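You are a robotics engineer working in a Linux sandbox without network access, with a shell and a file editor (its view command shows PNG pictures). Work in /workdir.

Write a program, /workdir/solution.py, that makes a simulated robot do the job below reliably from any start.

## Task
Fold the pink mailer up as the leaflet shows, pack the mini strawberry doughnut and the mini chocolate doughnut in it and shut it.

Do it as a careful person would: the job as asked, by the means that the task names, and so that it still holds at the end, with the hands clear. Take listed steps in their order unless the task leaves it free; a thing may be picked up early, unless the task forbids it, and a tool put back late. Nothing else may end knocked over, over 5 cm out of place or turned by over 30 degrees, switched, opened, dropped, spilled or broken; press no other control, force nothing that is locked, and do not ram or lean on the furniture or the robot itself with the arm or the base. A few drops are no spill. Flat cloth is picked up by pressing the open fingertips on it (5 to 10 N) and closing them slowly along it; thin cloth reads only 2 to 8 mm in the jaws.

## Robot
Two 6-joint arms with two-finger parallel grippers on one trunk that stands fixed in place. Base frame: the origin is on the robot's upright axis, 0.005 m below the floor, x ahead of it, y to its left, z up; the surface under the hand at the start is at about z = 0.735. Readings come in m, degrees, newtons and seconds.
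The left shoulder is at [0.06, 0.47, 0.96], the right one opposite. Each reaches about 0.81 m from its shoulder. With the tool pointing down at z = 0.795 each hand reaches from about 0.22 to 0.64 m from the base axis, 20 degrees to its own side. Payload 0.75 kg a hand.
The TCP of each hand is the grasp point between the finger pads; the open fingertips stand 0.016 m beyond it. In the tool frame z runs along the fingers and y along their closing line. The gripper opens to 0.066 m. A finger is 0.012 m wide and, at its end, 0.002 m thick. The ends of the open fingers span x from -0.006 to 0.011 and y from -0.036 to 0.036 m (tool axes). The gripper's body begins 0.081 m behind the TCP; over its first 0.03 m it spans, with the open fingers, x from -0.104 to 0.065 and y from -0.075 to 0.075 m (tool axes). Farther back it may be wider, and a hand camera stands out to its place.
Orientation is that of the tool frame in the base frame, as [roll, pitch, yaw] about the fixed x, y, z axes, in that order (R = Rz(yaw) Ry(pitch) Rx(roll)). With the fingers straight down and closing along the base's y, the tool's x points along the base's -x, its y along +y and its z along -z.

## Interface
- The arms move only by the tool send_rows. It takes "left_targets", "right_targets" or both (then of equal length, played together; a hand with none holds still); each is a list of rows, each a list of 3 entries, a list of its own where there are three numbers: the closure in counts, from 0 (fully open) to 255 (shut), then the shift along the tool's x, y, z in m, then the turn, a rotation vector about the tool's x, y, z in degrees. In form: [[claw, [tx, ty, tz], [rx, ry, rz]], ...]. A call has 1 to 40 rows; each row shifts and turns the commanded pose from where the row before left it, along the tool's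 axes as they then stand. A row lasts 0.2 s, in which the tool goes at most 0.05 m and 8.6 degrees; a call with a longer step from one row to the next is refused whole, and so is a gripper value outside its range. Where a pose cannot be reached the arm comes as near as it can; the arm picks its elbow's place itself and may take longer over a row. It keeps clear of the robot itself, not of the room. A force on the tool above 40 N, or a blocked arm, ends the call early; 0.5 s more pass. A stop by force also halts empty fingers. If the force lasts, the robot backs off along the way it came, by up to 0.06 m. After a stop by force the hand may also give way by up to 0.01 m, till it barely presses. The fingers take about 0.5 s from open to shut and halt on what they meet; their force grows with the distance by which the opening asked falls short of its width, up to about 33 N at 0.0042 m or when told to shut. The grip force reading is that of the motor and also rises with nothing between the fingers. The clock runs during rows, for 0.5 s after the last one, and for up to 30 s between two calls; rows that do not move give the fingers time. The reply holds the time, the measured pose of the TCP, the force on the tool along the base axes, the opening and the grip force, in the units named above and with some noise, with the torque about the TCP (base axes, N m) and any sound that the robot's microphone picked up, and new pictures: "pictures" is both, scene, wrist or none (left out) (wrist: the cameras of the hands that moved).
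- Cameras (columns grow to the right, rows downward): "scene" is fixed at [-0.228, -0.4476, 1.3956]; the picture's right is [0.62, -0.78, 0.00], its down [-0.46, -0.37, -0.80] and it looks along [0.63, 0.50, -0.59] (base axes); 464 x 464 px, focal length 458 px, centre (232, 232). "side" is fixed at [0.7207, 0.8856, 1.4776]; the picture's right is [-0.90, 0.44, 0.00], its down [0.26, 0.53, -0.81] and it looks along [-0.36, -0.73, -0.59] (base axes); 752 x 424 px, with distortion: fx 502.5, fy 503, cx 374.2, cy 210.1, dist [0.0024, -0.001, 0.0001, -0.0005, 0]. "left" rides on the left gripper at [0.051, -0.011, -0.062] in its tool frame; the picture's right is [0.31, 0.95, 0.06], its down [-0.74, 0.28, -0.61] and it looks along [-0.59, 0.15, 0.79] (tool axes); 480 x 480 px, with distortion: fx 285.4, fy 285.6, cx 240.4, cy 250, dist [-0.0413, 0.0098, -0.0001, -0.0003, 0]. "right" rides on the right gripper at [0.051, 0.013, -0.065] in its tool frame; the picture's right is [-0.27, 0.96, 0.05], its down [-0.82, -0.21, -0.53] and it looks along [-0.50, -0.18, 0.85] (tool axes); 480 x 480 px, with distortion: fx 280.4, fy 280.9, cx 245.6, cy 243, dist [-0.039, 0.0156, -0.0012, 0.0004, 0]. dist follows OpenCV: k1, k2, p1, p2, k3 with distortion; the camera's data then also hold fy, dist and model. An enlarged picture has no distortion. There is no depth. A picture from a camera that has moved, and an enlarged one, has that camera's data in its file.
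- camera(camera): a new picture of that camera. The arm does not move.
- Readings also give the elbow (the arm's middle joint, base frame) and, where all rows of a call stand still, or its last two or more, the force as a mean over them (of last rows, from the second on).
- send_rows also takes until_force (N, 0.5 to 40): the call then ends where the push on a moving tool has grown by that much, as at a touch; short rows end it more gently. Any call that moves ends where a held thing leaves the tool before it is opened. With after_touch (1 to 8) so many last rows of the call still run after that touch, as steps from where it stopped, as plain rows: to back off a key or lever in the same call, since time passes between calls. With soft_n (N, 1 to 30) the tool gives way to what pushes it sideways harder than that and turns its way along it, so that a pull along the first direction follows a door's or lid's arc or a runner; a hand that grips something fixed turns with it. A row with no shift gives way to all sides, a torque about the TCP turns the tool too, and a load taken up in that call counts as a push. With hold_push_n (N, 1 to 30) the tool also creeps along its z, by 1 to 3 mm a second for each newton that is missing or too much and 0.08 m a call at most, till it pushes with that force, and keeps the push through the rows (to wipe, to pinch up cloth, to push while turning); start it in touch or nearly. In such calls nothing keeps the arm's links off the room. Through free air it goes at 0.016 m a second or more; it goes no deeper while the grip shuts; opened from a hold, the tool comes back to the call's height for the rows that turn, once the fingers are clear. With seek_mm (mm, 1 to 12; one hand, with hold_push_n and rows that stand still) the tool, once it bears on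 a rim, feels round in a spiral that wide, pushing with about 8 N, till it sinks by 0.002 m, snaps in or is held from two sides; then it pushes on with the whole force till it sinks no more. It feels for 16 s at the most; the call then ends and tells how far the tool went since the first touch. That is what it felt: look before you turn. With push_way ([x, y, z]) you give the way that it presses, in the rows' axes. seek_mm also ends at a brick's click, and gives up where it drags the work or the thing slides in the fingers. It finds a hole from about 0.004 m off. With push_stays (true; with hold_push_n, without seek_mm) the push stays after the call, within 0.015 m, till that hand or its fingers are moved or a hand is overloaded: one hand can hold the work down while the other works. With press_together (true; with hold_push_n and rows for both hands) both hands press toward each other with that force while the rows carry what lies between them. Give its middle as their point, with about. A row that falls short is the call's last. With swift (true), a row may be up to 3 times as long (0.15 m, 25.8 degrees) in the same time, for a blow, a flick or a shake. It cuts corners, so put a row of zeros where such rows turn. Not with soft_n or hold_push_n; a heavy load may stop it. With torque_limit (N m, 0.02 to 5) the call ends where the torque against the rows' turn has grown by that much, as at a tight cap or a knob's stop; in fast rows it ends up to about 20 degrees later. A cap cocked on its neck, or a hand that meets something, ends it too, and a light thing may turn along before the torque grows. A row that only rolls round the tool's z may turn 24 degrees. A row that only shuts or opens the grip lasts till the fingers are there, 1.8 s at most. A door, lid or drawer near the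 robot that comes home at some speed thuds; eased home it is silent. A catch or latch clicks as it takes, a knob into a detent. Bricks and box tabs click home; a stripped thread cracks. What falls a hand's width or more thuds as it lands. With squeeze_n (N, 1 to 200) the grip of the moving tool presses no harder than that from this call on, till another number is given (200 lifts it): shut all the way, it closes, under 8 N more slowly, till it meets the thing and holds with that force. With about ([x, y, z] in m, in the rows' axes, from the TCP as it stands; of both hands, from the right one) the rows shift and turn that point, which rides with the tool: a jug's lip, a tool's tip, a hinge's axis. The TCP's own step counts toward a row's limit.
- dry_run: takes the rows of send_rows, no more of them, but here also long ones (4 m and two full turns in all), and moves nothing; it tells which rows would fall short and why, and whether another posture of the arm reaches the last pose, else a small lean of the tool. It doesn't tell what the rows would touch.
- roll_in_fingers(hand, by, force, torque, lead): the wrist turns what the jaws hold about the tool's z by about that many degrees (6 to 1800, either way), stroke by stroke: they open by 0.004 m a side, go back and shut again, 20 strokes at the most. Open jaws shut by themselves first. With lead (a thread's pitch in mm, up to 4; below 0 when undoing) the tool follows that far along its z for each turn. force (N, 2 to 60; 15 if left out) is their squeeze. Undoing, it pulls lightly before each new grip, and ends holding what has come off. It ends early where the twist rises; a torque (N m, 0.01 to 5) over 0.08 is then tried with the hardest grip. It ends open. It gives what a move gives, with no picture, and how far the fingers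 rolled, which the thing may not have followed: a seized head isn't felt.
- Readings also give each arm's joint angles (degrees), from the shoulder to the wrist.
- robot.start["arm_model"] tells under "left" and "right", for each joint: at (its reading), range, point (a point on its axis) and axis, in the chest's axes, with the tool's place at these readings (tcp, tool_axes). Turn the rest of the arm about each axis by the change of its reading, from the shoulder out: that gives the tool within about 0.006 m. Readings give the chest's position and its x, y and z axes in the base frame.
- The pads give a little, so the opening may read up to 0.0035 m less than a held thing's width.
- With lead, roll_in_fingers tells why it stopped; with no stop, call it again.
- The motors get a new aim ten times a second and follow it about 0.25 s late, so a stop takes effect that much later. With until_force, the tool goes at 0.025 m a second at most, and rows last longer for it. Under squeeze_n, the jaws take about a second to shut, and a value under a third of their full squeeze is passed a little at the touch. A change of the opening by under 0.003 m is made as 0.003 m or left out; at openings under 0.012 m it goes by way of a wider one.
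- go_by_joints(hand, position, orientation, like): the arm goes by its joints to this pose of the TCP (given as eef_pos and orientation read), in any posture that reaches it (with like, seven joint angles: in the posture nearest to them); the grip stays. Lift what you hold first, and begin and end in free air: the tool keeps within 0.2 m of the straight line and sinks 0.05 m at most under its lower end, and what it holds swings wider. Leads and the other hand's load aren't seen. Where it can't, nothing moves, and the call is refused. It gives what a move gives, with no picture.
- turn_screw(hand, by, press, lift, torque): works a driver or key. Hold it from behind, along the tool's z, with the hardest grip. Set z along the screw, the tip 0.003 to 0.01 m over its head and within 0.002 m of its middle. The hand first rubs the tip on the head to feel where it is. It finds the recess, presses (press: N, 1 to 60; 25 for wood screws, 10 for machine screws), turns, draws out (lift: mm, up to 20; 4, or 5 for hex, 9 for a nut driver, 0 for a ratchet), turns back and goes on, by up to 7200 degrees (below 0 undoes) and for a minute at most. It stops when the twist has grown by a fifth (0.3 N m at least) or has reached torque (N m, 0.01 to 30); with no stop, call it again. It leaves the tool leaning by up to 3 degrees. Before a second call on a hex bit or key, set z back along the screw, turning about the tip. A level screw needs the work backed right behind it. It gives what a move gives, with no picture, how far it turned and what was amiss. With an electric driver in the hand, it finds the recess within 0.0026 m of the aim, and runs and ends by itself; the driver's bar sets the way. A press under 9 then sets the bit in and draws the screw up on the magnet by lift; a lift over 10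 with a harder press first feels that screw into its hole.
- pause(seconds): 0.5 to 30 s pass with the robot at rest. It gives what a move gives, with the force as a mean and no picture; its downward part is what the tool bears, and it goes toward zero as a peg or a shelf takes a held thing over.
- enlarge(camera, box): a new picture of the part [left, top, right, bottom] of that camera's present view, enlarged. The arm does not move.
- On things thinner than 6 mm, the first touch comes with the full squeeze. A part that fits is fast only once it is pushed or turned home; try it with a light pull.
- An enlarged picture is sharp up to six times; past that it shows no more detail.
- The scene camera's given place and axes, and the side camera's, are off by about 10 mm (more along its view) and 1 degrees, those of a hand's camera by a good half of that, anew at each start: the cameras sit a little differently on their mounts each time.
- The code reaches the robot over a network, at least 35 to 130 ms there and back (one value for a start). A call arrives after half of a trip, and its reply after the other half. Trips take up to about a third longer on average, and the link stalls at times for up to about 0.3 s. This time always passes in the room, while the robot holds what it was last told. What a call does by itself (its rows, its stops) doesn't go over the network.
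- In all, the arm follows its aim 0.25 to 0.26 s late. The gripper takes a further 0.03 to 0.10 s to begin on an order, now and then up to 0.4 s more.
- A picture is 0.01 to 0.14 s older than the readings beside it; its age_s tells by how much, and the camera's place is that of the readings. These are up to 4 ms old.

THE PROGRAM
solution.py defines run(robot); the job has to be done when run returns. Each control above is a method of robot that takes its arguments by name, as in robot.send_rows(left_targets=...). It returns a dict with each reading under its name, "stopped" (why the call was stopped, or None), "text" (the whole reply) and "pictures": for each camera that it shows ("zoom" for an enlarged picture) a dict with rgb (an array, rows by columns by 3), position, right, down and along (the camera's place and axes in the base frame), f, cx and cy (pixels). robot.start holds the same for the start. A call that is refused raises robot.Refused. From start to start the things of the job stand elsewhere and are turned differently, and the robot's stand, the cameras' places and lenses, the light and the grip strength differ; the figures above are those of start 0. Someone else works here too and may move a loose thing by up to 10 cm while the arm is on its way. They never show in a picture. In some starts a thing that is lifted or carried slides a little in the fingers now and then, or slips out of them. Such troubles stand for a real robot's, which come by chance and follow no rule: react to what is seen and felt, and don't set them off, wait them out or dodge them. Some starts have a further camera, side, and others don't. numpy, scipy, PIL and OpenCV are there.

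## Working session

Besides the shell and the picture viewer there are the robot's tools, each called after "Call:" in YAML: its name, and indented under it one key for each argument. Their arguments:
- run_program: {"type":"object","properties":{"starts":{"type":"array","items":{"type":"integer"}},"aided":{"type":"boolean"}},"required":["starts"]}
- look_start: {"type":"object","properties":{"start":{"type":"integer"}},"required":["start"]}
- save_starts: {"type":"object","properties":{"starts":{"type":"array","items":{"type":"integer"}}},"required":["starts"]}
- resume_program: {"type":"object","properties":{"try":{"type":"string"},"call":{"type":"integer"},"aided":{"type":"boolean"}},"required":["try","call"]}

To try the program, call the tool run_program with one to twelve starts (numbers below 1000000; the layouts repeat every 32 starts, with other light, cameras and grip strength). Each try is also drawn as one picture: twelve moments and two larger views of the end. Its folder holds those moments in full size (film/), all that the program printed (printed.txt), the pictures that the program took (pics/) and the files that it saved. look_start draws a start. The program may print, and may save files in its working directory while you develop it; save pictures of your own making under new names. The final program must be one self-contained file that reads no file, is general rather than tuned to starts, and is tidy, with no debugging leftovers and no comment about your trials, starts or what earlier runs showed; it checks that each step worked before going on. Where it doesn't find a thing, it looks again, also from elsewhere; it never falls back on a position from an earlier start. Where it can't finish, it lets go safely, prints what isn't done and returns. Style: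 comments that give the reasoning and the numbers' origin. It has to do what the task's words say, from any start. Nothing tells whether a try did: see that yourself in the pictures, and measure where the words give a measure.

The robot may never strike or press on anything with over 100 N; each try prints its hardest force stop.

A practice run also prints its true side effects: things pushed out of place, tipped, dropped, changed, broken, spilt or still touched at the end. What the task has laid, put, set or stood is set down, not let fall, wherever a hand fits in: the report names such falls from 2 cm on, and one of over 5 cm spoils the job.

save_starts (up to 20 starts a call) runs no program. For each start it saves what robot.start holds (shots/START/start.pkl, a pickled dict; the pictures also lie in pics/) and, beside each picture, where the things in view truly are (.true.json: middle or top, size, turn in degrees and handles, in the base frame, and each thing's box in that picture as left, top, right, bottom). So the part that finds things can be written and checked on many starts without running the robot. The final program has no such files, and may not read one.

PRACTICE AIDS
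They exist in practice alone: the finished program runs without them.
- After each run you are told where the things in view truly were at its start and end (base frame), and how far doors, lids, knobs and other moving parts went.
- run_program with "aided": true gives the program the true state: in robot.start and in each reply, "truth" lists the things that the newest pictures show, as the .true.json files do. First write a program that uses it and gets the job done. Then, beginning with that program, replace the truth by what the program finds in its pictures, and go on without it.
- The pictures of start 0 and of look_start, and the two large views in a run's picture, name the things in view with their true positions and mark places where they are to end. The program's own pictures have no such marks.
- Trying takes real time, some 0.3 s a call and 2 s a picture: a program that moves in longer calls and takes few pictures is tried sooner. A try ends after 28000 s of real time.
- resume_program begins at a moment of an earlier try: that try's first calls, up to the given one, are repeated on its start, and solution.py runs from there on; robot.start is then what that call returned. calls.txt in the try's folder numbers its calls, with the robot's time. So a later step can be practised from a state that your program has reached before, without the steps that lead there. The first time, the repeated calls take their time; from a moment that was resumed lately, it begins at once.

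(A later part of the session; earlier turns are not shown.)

View /workdir/pics/m.png

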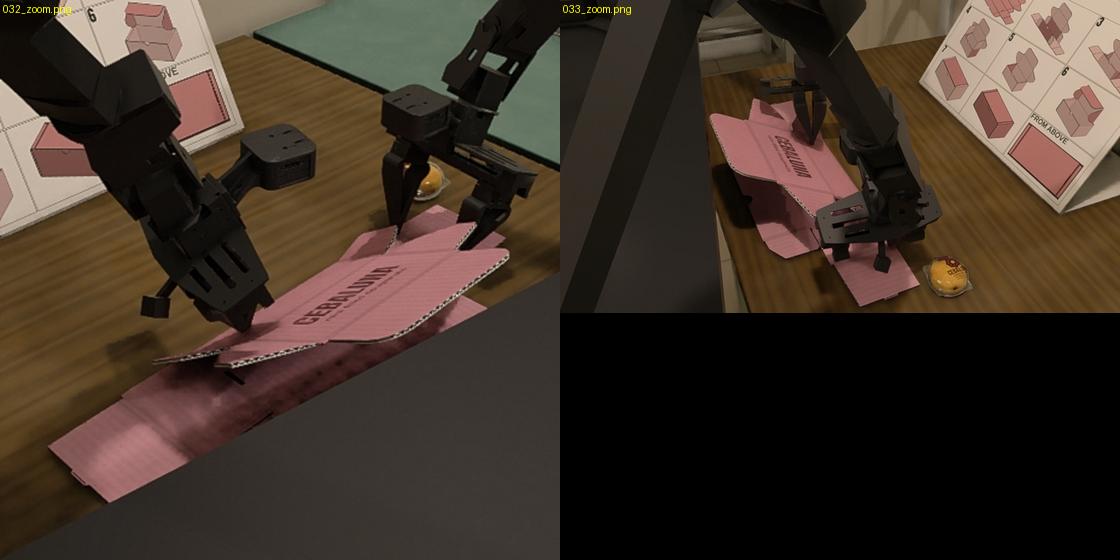

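```bash
cd /workdir; ls dev runs; cat dev/kin.py
```

```text
dev:
band.py
calfit.py
calmodel.py
e1.py
e2.py
geom0.py
kin.py
last
lib0.py
lib1.py
lib2.py
mk
mont.py
outline.py

runs:
003_start0
004_start12
005_start12
005_start15
006_start12
006_start15
007_start12
008_start12
009_start12
010_start12
010_start15
011_start12
012_start12
013_start12
014_start12
015_start12
016_start12
017_start12
018_start12
019_start12
020_start12
021_start12
022_start12
023_start12
024_start12
025_start12
026_start12
027_start12
028_start12
import json, time, pickle
import numpy as np, cv2
from scipy.spatial.transform import Rotation as Rot
HANDS=('left','right')
SIDE={'left':1.0,'right':-1.0}
def rpy(o): return Rot.from_euler('xyz', o, degrees=True).as_matrix()
def unit(v): v=np.asarray(v,float); return v/np.linalg.norm(v)
def frame(z,y):
    z=unit(z); y=np.asarray(y,float); y=unit(y-z*(y@z)); return np.column_stack([np.cross(y,z),y,z])
def Rx(a): c,s=np.cos(a),np.sin(a); return np.array([[1,0,0],[0,c,-s],[0,s,c]])
def Ry(a): c,s=np.cos(a),np.sin(a); return np.array([[c,0,s],[0,1,0],[-s,0,c]])
def Rz(a): c,s=np.cos(a),np.sin(a); return np.array([[c,-s,0],[s,c,0],[0,0,1]])
UP=np.array([0.05955,0,0.3]); L1=np.linalg.norm(UP); A1=np.arctan2(UP[0],UP[2]); L2=0.3; L3=0.2
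def shoulder(h): return np.array([0.06,0.47*SIDE[h],0.9602])
def fk(h,q):
    R=Rz(q[0])@Ry(q[1]); e=shoulder(h)+R@UP
    R=R@Ry(q[2]); w=e+R[:,2]*L2
    R=R@Rz(q[3])@Ry(q[4])@Rz(q[5])
    return w+R[:,2]*L3,R
def q_of(h,j):
    m=-SIDE[h]
    return np.radians([j[0]*m,j[1],j[3],j[4]*m,j[5],j[6]*m])
def ik(h,p,R,like=None):
    w=p-R[:,2]*L3-shoulder(h); q0=np.arctan2(w[1],w[0]); r=np.hypot(w[0],w[1]); d=min(np.hypot(r,w[2]),L1+L2-1e-5)
    a=np.arctan2(r,w[2]); b=np.arccos((L1*L1+d*d-L2*L2)/(2*L1*d)); c=np.arccos((L2*L2+d*d-L1*L1)/(2*L2*d))
    q1=a-b-A1; q2=a+c-q1
    M=(Rz(q0)@Ry(q1+q2)).T@R
    q4=np.arccos(np.clip(M[2,2],-1,1)); q3=np.arctan2(M[1,2],M[0,2]); q5=np.arctan2(M[2,1],-M[2,0])
    q=np.array([q0,q1,q2,q3,q4,q5])
    if like is not None:
        alt=q.copy(); alt[3]+=np.pi; alt[4]*=-1; alt[5]+=np.pi
        c=[like+(x-like+np.pi)%(2*np.pi)-np.pi for x in(q,alt)]
        q=min(c,key=lambda x:np.abs(x-like).sum())
    return q
```

```bash
cd /workdir; cat dev/lib2.py; cat dev/mk dev/last
```

```text
np.set_printoptions(suppress=True,linewidth=200,precision=1)
CAL={12:{'left':([0.78,-0.39,0.41,-2.99,0.81,-0.48],[4.58,3.47,-0.12]),'right':([-0.25,0.29,-0.41,0.67,-0.06,-0.56],[-2.33,-0.58,-0.17])},
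     15:{'left':([-0.41,-0.13,-0.48,0.66,-0.63,0.06],[-3.24,1.1,-2.51]),'right':([-0.48,-0.24,0.45,1.22,-0.29,0.6],[-0.18,-0.92,-0.69])}}
TIP=np.array([0.0021,0,0.016])
KJ=np.array([100,265,227,25,80,10.])
def grav(h,q):
    A=[];O=[]
    R=Rz(q[0]); s=shoulder(h); A+=[R[:,2],R[:,1]]; O+=[s,s]
    R=R@Ry(q[1]); e=s+R@UP; A.append(R[:,1]);O.append(e); c1=s+R@[0.02,0,0.226]
    R=R@Ry(q[2]); w=e+R[:,2]*L2; A.append(R[:,2]);O.append(w); c2=e+R[:,2]*.106; c3=e+R[:,2]*.251
    R=R@Rz(q[3]); A.append(R[:,1]);O.append(w)
    R=R@Ry(q[4]); A.append(R[:,2]);O.append(w); c4=w+R[:,2]*.07
    R=R@Rz(q[5]); c5=w+R@[-0.025,0,0.11]
    M=[(0.79,c1,1),(0.32,c2,2),(0.41,c3,3),(0.2,c4,4),(0.6,c5,5)]
    return np.array([sum(9.81*m*((c[0]-O[j][0])*A[j][1]-(c[1]-O[j][1])*A[j][0]) for m,c,k in M if k>=j) for j in range(6)])
def band(h,q):
    g=grav(h,q)
    return np.radians([0,-0.172*g[1],-0.15*g[2],-0.5*g[3],0,0]),np.radians([.17,.55+.068*abs(g[1]),.45,.24,.26,.2])
LO=np.radians([-170,-100,4,-170,-100,-170]); HI=np.radians([170,69,175,170,124,170])
SHORT={'front wall':'F','back wall':'B','lid':'lid','tuck flap':'flap'}
for a,b in(('left','L'),('right','R')):
    for c,d in(('front ear','fe'),('back ear','be'),('outer wall','out'),('wall top','top'),('inner wall','in'),('lid wing','wing')): SHORT[a+' '+c]=b+d
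def q_meas(h,r):
    q=q_of(h,r[h+'_joint angles'])
    return ik(h,np.array(r[h+'_eef_pos']),rpy(r[h+'_orientation']),q)
def dirv(az,el): az,el=np.radians([az,el]); return np.array([np.cos(az)*np.cos(el),np.sin(az)*np.cos(el),-np.sin(el)])
class X:
    """Experiment driver; poses in mm in the blank's frame, z from the table."""
    verbose=False
    def __init__(s,robot,start,state=None):
        s.robot=robot; s.last=robot.start; s.out=open('log.txt','w')
        s.off={h:np.radians(CAL[start][h][0]) for h in HANDS}; s.sh={h:np.array(CAL[start][h][1])/1e3 for h in HANDS}
        s.q={h:q_meas(h,robot.start) for h in HANDS}; s.qc=dict(s.q); s.qm=dict(s.q); s.rec=[]; s.tip={h:TIP for h in HANDS}; s.bias={h:np.zeros(3) for h in HANDS}; s.lag={h:np.zeros(6) for h in HANDS}
        s.F={h:np.zeros(3) for h in HANDS}; s.c={h:(0 if robot.start[h+'_width']>0.06 else 255) for h in HANDS}; s.T={}; s.take(robot.start); s.zt={12:0.7205,15:0.7378}[start]; s.reframe()
        if not state:
            for h in HANDS: s.sync(h)
        else: s.__dict__.update(pickle.load(open('/workdir/runs/'+state,'rb')))
    def sync(s,h):
        p,R=fk(h,s.q[h]); s.last=s.robot.go_by_joints(hand=h,position=p.tolist(),orientation=Rot.from_matrix(R).as_euler('xyz',degrees=True).tolist(),like=s.last[h+'_joint angles']); s.qc[h]=s.q[h]
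    def save(s,name='state.pkl'): pickle.dump({k:getattr(s,k) for k in('q','qc','qm','lag','F','c','T','C','Rm','tip','bias')},open(name,'wb')); s.p('saved',name,s.robot._n)
    def take(s,r):
        s.seen=[]
        for t in r.get('truth') or []:
            n=SHORT.get(t['name'][12:],t['name']) if t['name'].startswith('pink') else t['name']; s.T[n]=t; s.seen.append(n)
    def reframe(s):
        m=s.T['pink mailer']; s.C=np.array(m['centre'][:2]+[s.zt]); s.Rm=Rz(np.radians(m['yaw']+90))
    def p(s,*a): print(*a,file=s.out,flush=True)
    def solve(s,h,tip,R,like):
        R=s.Rm@R; q=ik(h,s.C+s.Rm@np.array(tip,float)/1e3-R@s.tip[h]-s.sh[h],R,like+s.off[h])-s.off[h]
        if (q<LO).any() or (q>HI).any() or q[2]<A1+0.03: s.p('!! limit',h,tip,np.degrees(q)); raise RuntimeError('limit')
        return q
    def pose(s,h,q=None):
        p,R=fk(h,(s.q[h] if q is None else q)+s.off[h]); return s.Rm.T@(p+R@s.tip[h]+s.sh[h]-s.C)*1e3,s.Rm.T@R
    def line(s,h,way,step=8,ang=5):
        """way: list of (tip,R[,claw]); returns [(q,claw)]"""
        out=[]; q=s.q[h]; p0,R0=s.pose(h); c=s.c[h]; F=s.F[h]
        for w in way:
            p1=p0 if w[0] is None else np.array(w[0],float); R1=R0 if len(w)<2 or w[1] is None else w[1]; c1=w[2] if len(w)>2 and w[2] is not None else c; F1=np.array(w[3],float) if len(w)>3 else F
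            rv=Rot.from_matrix(R0.T@R1).as_rotvec()
            n=int(max(1,np.ceil(np.linalg.norm(p1-p0)/step),np.ceil(np.degrees(np.linalg.norm(rv))/ang)))
            for i in range(1,n+1):
                q=s.solve(h,p0+(p1-p0)*i/n,R0@Rot.from_rotvec(rv*i/n).as_matrix(),q); out.append((q,c+(c1-c)*i/n,F+(F1-F)*i/n))
            p0,R0,c,F=p1,R1,c1,F1
        return out
    def joint(s,h,tip,R,c=None,like=None):
        c=s.c[h] if c is None else c
        R_=s.Rm@R; q=ik(h,s.C+s.Rm@np.array(tip,float)/1e3-R_@s.tip[h],R_); q=s.solve(h,tip,R,q if like is None else like)
        n=max(1,int(np.ceil(np.abs(q-s.q[h]).max()/np.radians(7))))
        while True:
            Q=[s.q[h]+(q-s.q[h])*i/n for i in range(n+1)]; P=[fk(h,x) for x in Q]
            if all(np.linalg.norm(a[0]-b[0])<0.03 and Rot.from_matrix(a[1].T@b[1]).magnitude()<0.1 for a,b in zip(P,P[1:])): return [(x,c,np.zeros(3)) for x in Q[1:]]
            n+=1
    def play(s,tag='',look=False,rest=1,left=None,right=None,air=False,**kw):
        paths={h:p for h,p in(('left',left),('right',right)) if p}
        n=max(len(p) for p in paths.values())+rest; rows={}
        for h,path in paths.items():
            W=np.concatenate([(lambda p,R:p+s.sh[h]+hand_pts(66*(1-c/255))[4:]@R.T)(*fk(h,q+s.off[h])) for q,c,_ in path])
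            if W[:,2].min()<s.zt+0.003: s.p('!! table',tag,h,(W[:,2].min()-s.zt)*1e3,W[:,2].argmin()%40+4)
            if ((W[:,0]<0.18)&(W[:,2]<0.84)).any(): s.p('!! platform',tag,h,W[W[:,2]<0.84,0].min())
            if min(abs(q[4]) for q,_,_ in path)<0.2: s.p('!! singular',tag,h)
            path=path+[path[-1]]*(n-len(path)); rows[h]=[]
            for q,c,s.F[h] in path:
                d=q-s.qm[h]; mv=(np.abs(d)>0.001)|(d*s.lag[h]>0); s.lag[h]=np.where(mv,np.sign(d),s.lag[h]); s.qm[h]=np.where(mv,q,s.qm[h]); mid,hw=band(h,q)
                a=fk(h,s.qc[h]); s.q[h]=q; s.qc[h]=q+mid+hw*s.lag[h]+s.ff(h,q); b=fk(h,s.qc[h]); s.c[h]=c
                rows[h].append([float(c),(a[1].T@(b[0]-a[0]+s.bias[h])).tolist(),Rot.from_matrix(a[1].T@b[1]).as_rotvec(degrees=True).tolist()]); s.bias[h]=np.zeros(3)
        for i in range(0,n,40):
            r=s.robot.send_rows(**{h+'_targets':v[i:i+40] for h,v in rows.items()},pictures='both' if look and i+40>=n else 'none',**kw); s.last=r
            extra=[l for l in r['text'].split('\n') if not l.startswith(('t:','left_','right_','chest','left joints','right joints','stops so far'))]
            for h in rows: s.rec.append((h,s.q[h],s.qc[h],s.lag[h],q_meas(h,r),r[h+'_ft_force'],r[h+'_moment'],tag))
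            if extra: s.p('  >>',extra)
            if r['stopped']:
                for h in rows: s.q[h]=s.qc[h]=q_meas(h,r); s.lag[h]*=0
                break
        if look or s.verbose: s.p('%s #%d'%(tag,s.robot._n),*['%s at%s e%s%.0s w%.1f'%(h[0],s.pose(h,q_meas(h,r))[0].round(),s.pose(h,q_meas(h,r))[0]-s.pose(h)[0],s.fest(h,r),r[h+'_width']*1e3) for h in rows])
        if air:
            for h in rows: s.bias[h]=0.6*(fk(h,s.q[h])[0]-np.array(r[h+'_eef_pos']))
        if look: s.take(r); s.state()
        if look==2: s.zoom()
        return r
    def fest(s,h,r):
        q=s.q[h]; f=lambda q:(lambda p,R:p+R@s.tip[h])(*fk(h,q)); J=np.array([(f(q+e*1e-5)-f(q))/1e-5 for e in np.eye(6)])@s.Rm
        w=1/np.radians([.1,.4,.4,.25,.25,.3]); d=q_meas(h,r)-q-s.ff(h,q)
        return np.linalg.lstsq(J/KJ[:,None]*w[:,None],d*w,rcond=None)[0]
    def ff(s,h,q):
        if not s.F[h].any(): return 0
        f=lambda q:(lambda p,R:p+R@TIP)(*fk(h,q)); J=np.array([(f(q+e*1e-5)-f(q))/1e-5 for e in np.eye(6)])
        return J@(s.Rm@s.F[h])/KJ
    def hold(s,h,uv,R,z=2.7,F=6):
        z+=max(0,-min((R@[a,b,0])[2] for a in(-5,5) for b in(-1.5,1.5)))
        s.play('hold',**{h:s.line(h,[((*uv,z+15),R)])}); s.play('hold',**{h:s.line(h,[((*uv,z),R)],step=3)})
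        s.F[h]=np.array([0,0,-F]); s.play('press',**{h:s.line(h,[(None,)])})
    def free(s,h,up=60):
        s.F[h]=np.zeros(3); s.play('free',**{h:s.line(h,[(None,),(s.pose(h)[0]+[0,0,up],)])})
    def state(s):
        m=s.T['pink mailer']
        s.p('     box',s.Rm.T@(m['centre']-s.C)*1e3,m['yaw'],m['tilt'],'' if 'pink mailer' in s.seen else '(old)',' '.join('%s=%.0f'%(k,s.T[k]['now']) for k in sorted(s.seen) if 'now' in s.T[k] and abs(s.T[k]['now'])>=0.5))
    def zoom(s,cams=('scene','side'),at=(20,0,40),hw=0.24):
        for cn in cams:
            cam=s.cams[cn]; P=s.C+s.Rm@np.array(at)/1e3; d=P-cam['position']; z=d@cam['along']
            c=np.array([d@cam['right']/z*cam['f']+cam['cx'],d@cam['down']/z*cam['f']+cam['cy']]); w=hw/z*cam['f']; H,W=cam['rgb'].shape[:2]
            s.robot.enlarge(camera=cn,box=[max(0,c[0]-w),max(0,c[1]-w),min(W,c[0]+w),min(H,c[1]+w)])
    @property
    def cams(s):
        if not hasattr(s,'_c'): s._c={cn:s.robot.start['pictures'].get(cn) or s.robot.camera(camera=cn)['pictures'][cn] for cn in('scene','side')}
        return s._c
    def H(s,h,tag,*way,look=False,step=8,**kw): return s.play(tag,look,**{h:s.line(h,way,step)},**kw)
    def L(s,tag,*way,look=False,step=8,**kw): return s.play(tag,look,left=s.line('left',way,step),**kw)
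    def R(s,tag,*way,look=False,step=8,**kw): return s.play(tag,look,right=s.line('right',way,step),**kw)

def T_(R=np.eye(3),p=(0,0,0)):
    T=np.eye(4); T[:3,:3]=R; T[:3,3]=p; return T
def hinge(p,axis,deg):
    R=Rot.from_rotvec(np.array(axis,float)*np.radians(deg)).as_matrix(); p=np.array([*p,1.35]); return T_(R,p-R@p)
def Tback(b): return hinge((47.4,0),(0,-1,0),b)
def Tlid(b,l): return Tback(b)@hinge((118.5,0),(0,-1,0),l)
def Tflap(b,l,f): return Tlid(b,l)@hinge((210,0),(0,-1,0),f)
def Twing(b,l,w,sg): return Tlid(b,l)@hinge((0,82*sg),(sg,0,0),w)
def Tfront(a): return hinge((-47.4,0),(0,1,0),a)
def Tin(o,t,i,sg): return hinge((0,93.2*sg),(sg,0,0),o)@hinge((0,164.3*sg),(sg,0,0),t)@hinge((0,171.15*sg),(sg,0,0),i)
def ap(T,p): return T[:3,:3]@np.array(p,float)+T[:3,3]
def claw(w): return 255*(1-w/66.)
def fing(y,z=16): return np.array([2.1,y,z])/1e3
def tool(az,el,roll=0):
    """roll 0: jaws close horizontally, natural (camera below); roll +-90: jaws in the vertical plane"""
    return frame(dirv(az,el),dirv(az+90,0))@Rz(np.radians(roll))
def hand_pts(w):
    P=[(2.1+a*(5+.34*s),b*(w/2+2+.37*s),16-s) for s in(0,35,70) for a in(-1,1) for b in(-1,1)]
    for xs,y,zs in(((-25,25),75,(-81,-111)),((51,65),25,(-59,-79)),((-60,-104),25,(-94,-144)),((-35,35),35,(-150,-220))):
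        P+=[(a,b*y,c) for a in xs for b in(-1,1) for c in zs]
    return np.array(P)/1e3
#!/bin/sh
cat /workdir/dev/kin.py /workdir/dev/lib2.py - > /workdir/solution.py
#!/bin/sh
# prints log of the newest run and makes a montage of its zooms
d=$(ls -d /workdir/runs/* | sort -V | tail -1); echo $d; cat $d/log.txt | sed -e ':a;N;$!ba;s/\n *box/ | box/g' | sed 's/  */ /g; s/\[ /[/g; s/ \]/]/g; s/\. / /g; s/\.\]/]/g'
ls $d/pics/*zoom.png >/dev/null 2>&1 && python3 /workdir/dev/mont.py /workdir/pics/m.png ${1:-4} ${2:-400} $d/pics/*zoom.png
```

```bash
cd /workdir; cat dev/e1.py dev/e2.py
```

```text
O=np.zeros(3)
def flift(x,h,H,e,n,R,top,F=5,da=7,pre=2):
    """friction lift: H(a) hinge transform, e edge point, n outward normal"""
    e=np.array([*e,0.]); n=np.array([*n,0.])
    x.H(h,'down',(e+8*n+[0,0,8],R),air=True)
    x.H(h,'lift',(e+5*n,None,None,(0,0,-2)),(e+1*n,),(e-pre*n,None,None,-F*n+[0,0,-2]),(None,),(None,),*[(ap(H(a),e-pre*n),None,None,H(a)[:3,:3]@(-F*n)) for a in np.arange(da,top+.1,da)],look=1,step=12)
def back(x):
    RH=tool(35,60,-20)
    RS=frame(dirv(-90,85),[0,1,0]); x.tip['left']=fing(15)
    x.play('over',left=x.joint('left',(85,142,40),RS,claw(30)),right=x.joint('right',(-28,20,40),RH,255),air=True)
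    x.hold('right',(-28,20),RH,F=14)
    flift(x,'left',lambda a:hinge((0,89.85),(1,0,0),a),(85,133.7),(0,1),RS,56)
    x.L('off',(None,None,None,O),((85,140,50),),look=1); x.reframe()
    x.tip['left']=fing(33)
    W=lambda b,v,az,el,r=55,d=0,k=1:(ap(Tback(b),(47.4+r,v,d)),frame(dirv(az,el),Tback(b*.65)[:3,:3]@[0,0,-1]),None,Tback(b)[:3,2]*k*3.*.47*b/r)
    x.L('pre',((98,145,30),W(0,0,-90,28)[1],0),((98,145,10),),air=True)
    x.L('scoop',((98,142,2),),((100,93,2),),step=5,look=1)
    x.L('up',W(10,89,-90,26),look=1,step=4)
    x.L('up',W(20,88,-90,24),W(30,88,-90,22),look=1,step=4)
    x.L('up',W(45,88,-90,20),W(60,88,-90,18),look=1)
    x.L('up',W(75,88,-92,17),W(90,88,-94,16),W(102,88,-95,16),look=2,rest=20)
    x.L('relax',W(80,92,-92,17,k=.5),W(60,94,-90,18,k=0),W(42,96,-90,20,k=0),look=1)
    x.L('out',W(42,165,-90,20,k=0),look=1)
def back2(x):
    x.reframe(); x.tip['left']=TIP; b0=55
    W=lambda b,v,az,el,r=60,d=-2:(ap(Tback(b),(47.4+r,v,d)),tool(az,el),255,Tback(b)[:3,2]*3.*max(0,min(b-b0,.47*b))/r)
    x.free('right',15); x.R('open',(None,None,0)); x.hold('right',(0,-156),tool(90,65),F=16)
    x.L('pre',W(40,165,-105,22),W(40,70,-110,22),W(55,60,-118,18),look=1)
    x.L('push',W(75,60,-120,15),W(90,60,-122,18),look=1)
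    x.L('push',W(105,60,-120,28),W(120,60,-115,40),look=1)
    x.L('push',W(135,60,-110,50),W(148,60,-105,58),W(160,60,-100,65),look=2,rest=20)
    b0=95; x.L('relax',W(148,60,-105,58),W(135,60,-110,50),W(120,60,-115,40),W(105,60,-120,28),W(90,60,-122,18),W(75,65,-120,15),W(70,165,-110,18),look=2)
def front(x):
    x.reframe(); x.tip['left']=fing(15)
    RS=frame(dirv(0,85),[-1,0,0]); 
    x.free('right',15); x.R('shut',(None,None,255)); x.hold('right',(-25,-10),tool(70,60),F=14)
    x.play('over',left=x.joint('left',(-60,170,90),tool(-60,85,0),claw(30)))
    x.tip['left']=fing(-15); RS=frame(dirv(0,87),[1,0,0])
    x.L('over',((-126,70,50),RS),air=True)
    flift(x,'left',Tfront,(-118.4,70),(-1,0),RS,49,F=6)
    x.L('off',(None,None,None,O),((-122,70,60),),look=2); x.reframe()
def front2(x):
    x.free('right',15); x.R('open',((0,-156,30),tool(90,65),0)); x.hold('right',(0,-156),tool(90,65),F=16)
    a0=x.T['F']['now']
    def W(a,r,dz=0,el=85): return ap(Tfront(a),(-47.4-r,50,0))+[0,0,dz],frame(dirv(0,el),[1,0,0]),None,Tfront(a)[:3,2]*3.*max(0,min(a-a0,.47*a))/r
    x.L('down',((-122,50,8),),air=True)
    x.L('push',*[W(a,71,-18) for a in np.linspace(a0,90,7)],look=1)
    x.L('push',*[W(a,56,el=85-(a-90)/5) for a in np.linspace(100,160,7)],look=2,rest=20)
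    a0=95
    x.L('relax',*[W(a,56,el=85-(a-90)/5) for a in np.linspace(150,75,7)],((-75,50,100),),look=2)
def side(x,h,g,sg,hold=True):
    m=np.array([1,sg,1]); RS=frame(dirv(-90*sg,84),[0,1,0]); x.tip[h]=fing(33*sg); x.tip[g]=TIP
    if hold:
        RH=tool(80*sg,62)
        x.play('over',**{h:x.joint(h,(0,252*sg,60),RS,0),g:x.joint(g,(0,-50*sg,60),RH,255)},air=True)
        x.hold(g,(0,-50*sg),RH,F=14)
    flift(x,h,lambda a:Tin(0,a*.5,a*.5,sg),(25,240.7*sg),(0,sg),RS,70,F=5,pre=2)
    x.H(h,'off',(None,None,None,O),((0,250*sg,90),),look=2)
    x.tip[h]=fing(0); x.reframe()
    if x.T['LR'[sg<0]+'top']['now']+x.T['LR'[sg<0]+'in']['now']<15: return
    S=lambda o,t,s,el:(ap(Tin(o,t/2,t/2,sg),(0,(171.15+s)*sg,-1)),frame(dirv(-90*sg,el),[0,1,0]),255)
    x.H(h,'under',((0,255*sg,30),*S(0,0,0,42)[1:]),((0,250*sg,6),),((0,222*sg,6),),look=1)
    x.H(h,'up',S(25,15,42,35),S(45,30,40,25),S(65,50,40,25),S(85,70,40,35),look=2)
    x.H(h,'up',S(88,95,40,55),look=1)
    for t,w,el,s in((110,60,70,40),(130,44,85,42),(150,32,90,48),(170,20,90,52),(180,12,90,54),(180,0,90,54)):
        p,R=x.pose(h); x.tip[h]=fing(-max(w,12)/2*sg)
        x.H(h,'t%d'%t,(S(90,t,s,el)[0],S(90,t,s,el)[1],claw(w)),look=1+(t==130 or w==0),step=4,rest=3)
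    x.tip[h]=TIP
    x.H(h,'open',(None,None,claw(40)),rest=4,look=1)
    x.H(h,'out',((0,90*sg,110),),look=2)
```

View /workdir/start0/pics/000_side.png

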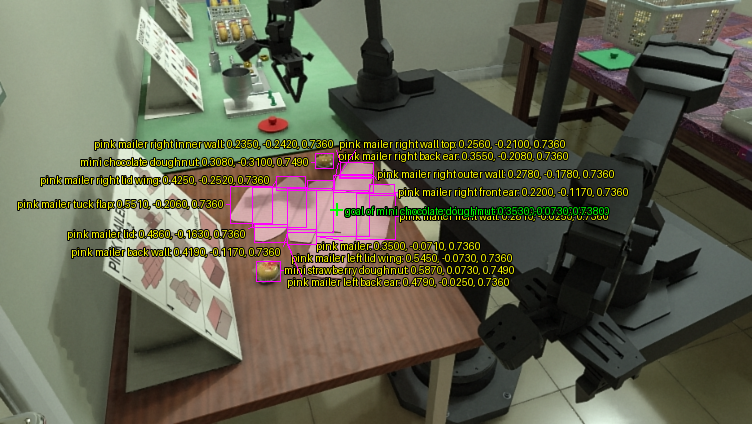

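```bash
cd /workdir; cat dev/calfit.py; cat dev/calmodel.py; ls pics shots/12 shots/12/pics; python3 -c "
import json
for t in json.load(open('shots/12/pics/000_scene.true.json')): print(t)
" | cut -c1-330 | head -40
```

```text
exec(open('dev/kin.py').read()); exec(open('dev/lib1.py').read())
import sys
from scipy.optimize import least_squares
from scipy.ndimage import map_coordinates, gaussian_filter1d
np.set_printoptions(suppress=True,linewidth=200,precision=1)
half=[(-107.5,0),(-109.1,5.8),(-113,9.6),(-118.4,11.2),(-118.4,90),(-116.5,91),(-115.4,108.8),(-100.7,133.7),(-55,133.7),(-50.9,129.3),(-49.2,129.3),(-49.2,165.3),(-45,165.5),(-44.8,181),(-42,240.7),(-10.4,240.7),(-8.1,243.8),(8.1,243.8),(10.4,240.7),(42,240.7),(44.8,181),(45,165.5),(49.2,165.3),(49.2,129.3),(50.9,129.3),(55,133.7),(100.7,133.7),(115.4,108.8),(116.7,91),(119.7,89.7),(119.7,83),(122,83),(122.8,93),(126,103.5),(130,111),(139.5,124.7),(148,134),(160.3,144.5),(181.8,144.6),(204.6,83),(211.3,82.5),(211.5,78),(253.5,77.9),(261.2,76.4),(268.5,72),(274,64),(275.8,55)]
OUT=np.array(half+[(u,-v) for u,v in half[:0:-1]])/1000
pts=[];tan=[]
for a,b in zip(OUT,np.roll(OUT,-1,0)):
    L=np.linalg.norm(b-a); n=int(L/0.004)
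    for i in range(n): pts.append([*(a+(b-a)*(i+.5)/n),0.0014]); tan.append([*((b-a)/L),0])
pts=np.array(pts);tan=np.array(tan); nor=np.stack([-tan[:,1],tan[:,0],tan[:,2]],1)
def project(c,Rc,pc,P):
    d=(P-pc)@Rc; z=np.maximum(d[:,2],1e-3); x=d[:,0]/z;y=d[:,1]/z; k=c.get('dist',np.zeros(5)); r=np.minimum(x*x+y*y,4); g=1+k[0]*r+k[1]*r*r
    return np.stack([(x*g+2*k[2]*x*y+k[3]*(r+2*x*x))*c['f']+c['cx']-.5,(y*g+k[2]*(r+2*y*y)+2*k[3]*x*y)*c.get('fy',c['f'])+c['cy']-.5],1)
def fit(c,C,Rm):
    im=cv2.GaussianBlur(c['rgb'].astype('f4'),(0,0),0.8)+4
    mag=np.log(im[...,0]*im[...,2]/im[...,1]**2); dark=cv2.dilate((im.max(2)<48).astype('u1'),np.ones((5,5)))
    pink=((mag>0.1)&(im[...,0]>70)).astype('f4')
    R0=np.column_stack([c['right'],c['down'],c['along']]); p0=c['position']
    P=C+pts@Rm.T; N=nor@Rm.T
    pose=lambda x:(Rot.from_rotvec(x[3:]).as_matrix()@R0,p0+x[:3])
    x=np.zeros(6)
    for rad in(45,35,25,15,8,4,3,3):
        p=project(c,*pose(x),P); t=project(c,*pose(x),P+tan@Rm.T*1e-3)-p; n=np.stack([t[:,1],-t[:,0]],1); n/=np.linalg.norm(n,axis=1)[:,None]
        n*=np.sign(((project(c,*pose(x),P+N*1e-3)-p)*n).sum(1))[:,None]
        s=np.arange(-rad-2,rad+2.1,.25); S=p[:,None]+n[:,None]*s[None,:,None]
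        src=pink if rad>5 else np.log(im[...,2])*0+im[...,2]/100
        pf=map_coordinates(src,[S[...,1],S[...,0]],order=1,mode='nearest'); g=-gaussian_filter1d(pf,4,axis=1,order=1)
        k=np.argmax(g*(1-0.3*np.abs(s)/rad*(rad>5)),1); i=np.arange(len(k)); T=S[i,k]
        ok=(g[i,k]>(0.05 if rad>5 else 0.012))&(T.min(1)>3)&(T.max(1)<476)
        T2=T+n*6; ok&=map_coordinates(dark,[T2[:,1],T2[:,0]],order=0,mode='nearest')==0
        f=lambda x:np.r_[((project(c,*pose(x),P[ok])-T[ok])*n[ok]).sum(1),x[:3]/0.01*(rad>5)*rad/5,x[3:]/0.1*(rad>5)]
        r=least_squares(f,x,loss='cauchy',f_scale=rad/6); x=r.x
    cov=np.linalg.inv(r.jac.T@r.jac)*0.3**2
    return pose(x),x,ok.sum(),np.median(np.abs(r.fun)),np.sqrt(np.diag(cov)),(P[ok],T[ok],n[ok])
if __name__=='__main__':
  for run in sys.argv[1:]:
    st,log=pickle.load(open(f'runs/{run}/cal.pkl','rb'))
    TT={t['name']:t for t in st['truth']}; m=TT['pink mailer']
    d=np.array(TT['pink mailer left inner wall']['handles'][0])-TT['pink mailer right inner wall']['handles'][0]
    C=np.array(m['centre']); Rm=Rz(np.arctan2(-d[0],d[1])); res=[]
    for h,q0,q,r in log:
        if h not in r['pictures']: continue
        c=r['pictures'][h]; (Rc,pc),x,n,e,sd,obs=fit(c,C,Rm)
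        res.append((h,q0,q,q_meas(h,r),{k:v for k,v in c.items() if k!='rgb'},Rc,pc,n,e,sd,obs))
        tcp=np.array(r[h+'_eef_pos']); dt=pc+Rot.from_rotvec(x[3:]).apply(tcp-c['position'])-tcp
        if len(res)%3==0: print(h,np.degrees(q).round(),'dtcp',dt*1e3,'rot',np.degrees(x[3:]),n,'%.2f'%e,sd[:3]*1e3)
    pickle.dump(res,open(f'runs/{run}/fit.pkl','wb'))
exec(open('dev/kin.py').read()); exec(open('dev/lib1.py').read())
import sys
from scipy.optimize import least_squares
np.set_printoptions(suppress=True,linewidth=200,precision=2)
def chain(h,q):
    A=[];O=[]
    R=Rz(q[0]); s=shoulder(h); A+=[R[:,2],R[:,1]]; O+=[s,s]
    R=R@Ry(q[1]); e=s+R@UP; A.append(R[:,1]);O.append(e); c1=s+R@[0.02,0,0.226]
    R=R@Ry(q[2]); w=e+R[:,2]*L2; A.append(R[:,2]);O.append(w); c2=e+R[:,2]*.106; c3=e+R[:,2]*.251
    R=R@Rz(q[3]); A.append(R[:,1]);O.append(w)
    R=R@Ry(q[4]); A.append(R[:,2]);O.append(w); c4=w+R[:,2]*.07
    R=R@Rz(q[5]); c5=w+R@[-0.025,0,0.11]
    return A,O,[(0.79,c1,1),(0.32,c2,2),(0.41,c3,3),(0.2,c4,4),(0.6,c5,5)]
def grav(h,q):
    A,O,M=chain(h,q)
    return np.array([sum(np.cross(c-O[j],[0,0,-9.81*m])@A[j] for m,c,k in M if k>=j) for j in range(6)])
for run in sys.argv[1:]:
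  res=pickle.load(open(f'runs/{run}/fit.pkl','rb'))
  for H in HANDS:
    D=[r for r in res if r[0]==H and r[7]>120]
    G=[grav(H,r[3]) for r in D]
    def f(x,use):
        out=[]
        for r,g in zip(D,G):
            h,q0,qc,q,c,Rc,pc=r[:7]
            p,R=fk(h,q); Rm=R.T@np.column_stack([c['right'],c['down'],c['along']]); pm=R.T@(c['position']-p)
            qq=q+np.radians(x[:6]+use[0]*x[12:18]*g+use[1]*x[18:24]*np.tanh(g/0.02)+use[2]*x[24:30]*np.tanh((qc-q0)/0.02))
            p,R=fk(h,qq); p=p+use[3]*x[30:33]/1e3
            p=p+R@(pm+x[6:9]/1e3); R=R@Rot.from_rotvec(x[9:12],degrees=True).as_matrix()@Rm
            if use[4]: R=Rot.from_rotvec(x[33:36],degrees=True).as_matrix()@R
            out.append(np.r_[(p-pc)*1e3,Rot.from_matrix(R@Rc.T).as_rotvec(degrees=True)*3])
        return np.r_[np.ravel(out),x*0.1]
    print(run,H,len(D))
    for use in([0,0,0,0,0],[0,0,0,1,0],[0,0,0,1,1],[1,0,0,1,0],[0,1,0,1,0],[1,1,1,1,0],[1,1,1,1,1]):
        r=least_squares(f,np.zeros(36),args=(use,),loss='soft_l1'); e=r.fun[:-36].reshape(-1,6)
        print(' ',use,np.median(np.abs(e),0)*1.48, r.x[np.abs(r.x)>1e-6] if use in([0,0,0,0,0],[1,1,1,1,0],[0,0,0,1,1]) else '')
pics:
all_scene_a.png
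all_side_a.png
leaf.png
m.png

shots/12:
pics
start.pkl

shots/12/pics:
000_left.json
000_left.png
000_left.true.json
000_right.json
000_right.png
000_right.true.json
000_scene.json
000_scene.png
000_scene.true.json
000_side.json
000_side.png
000_side.true.json
time_s
things
```

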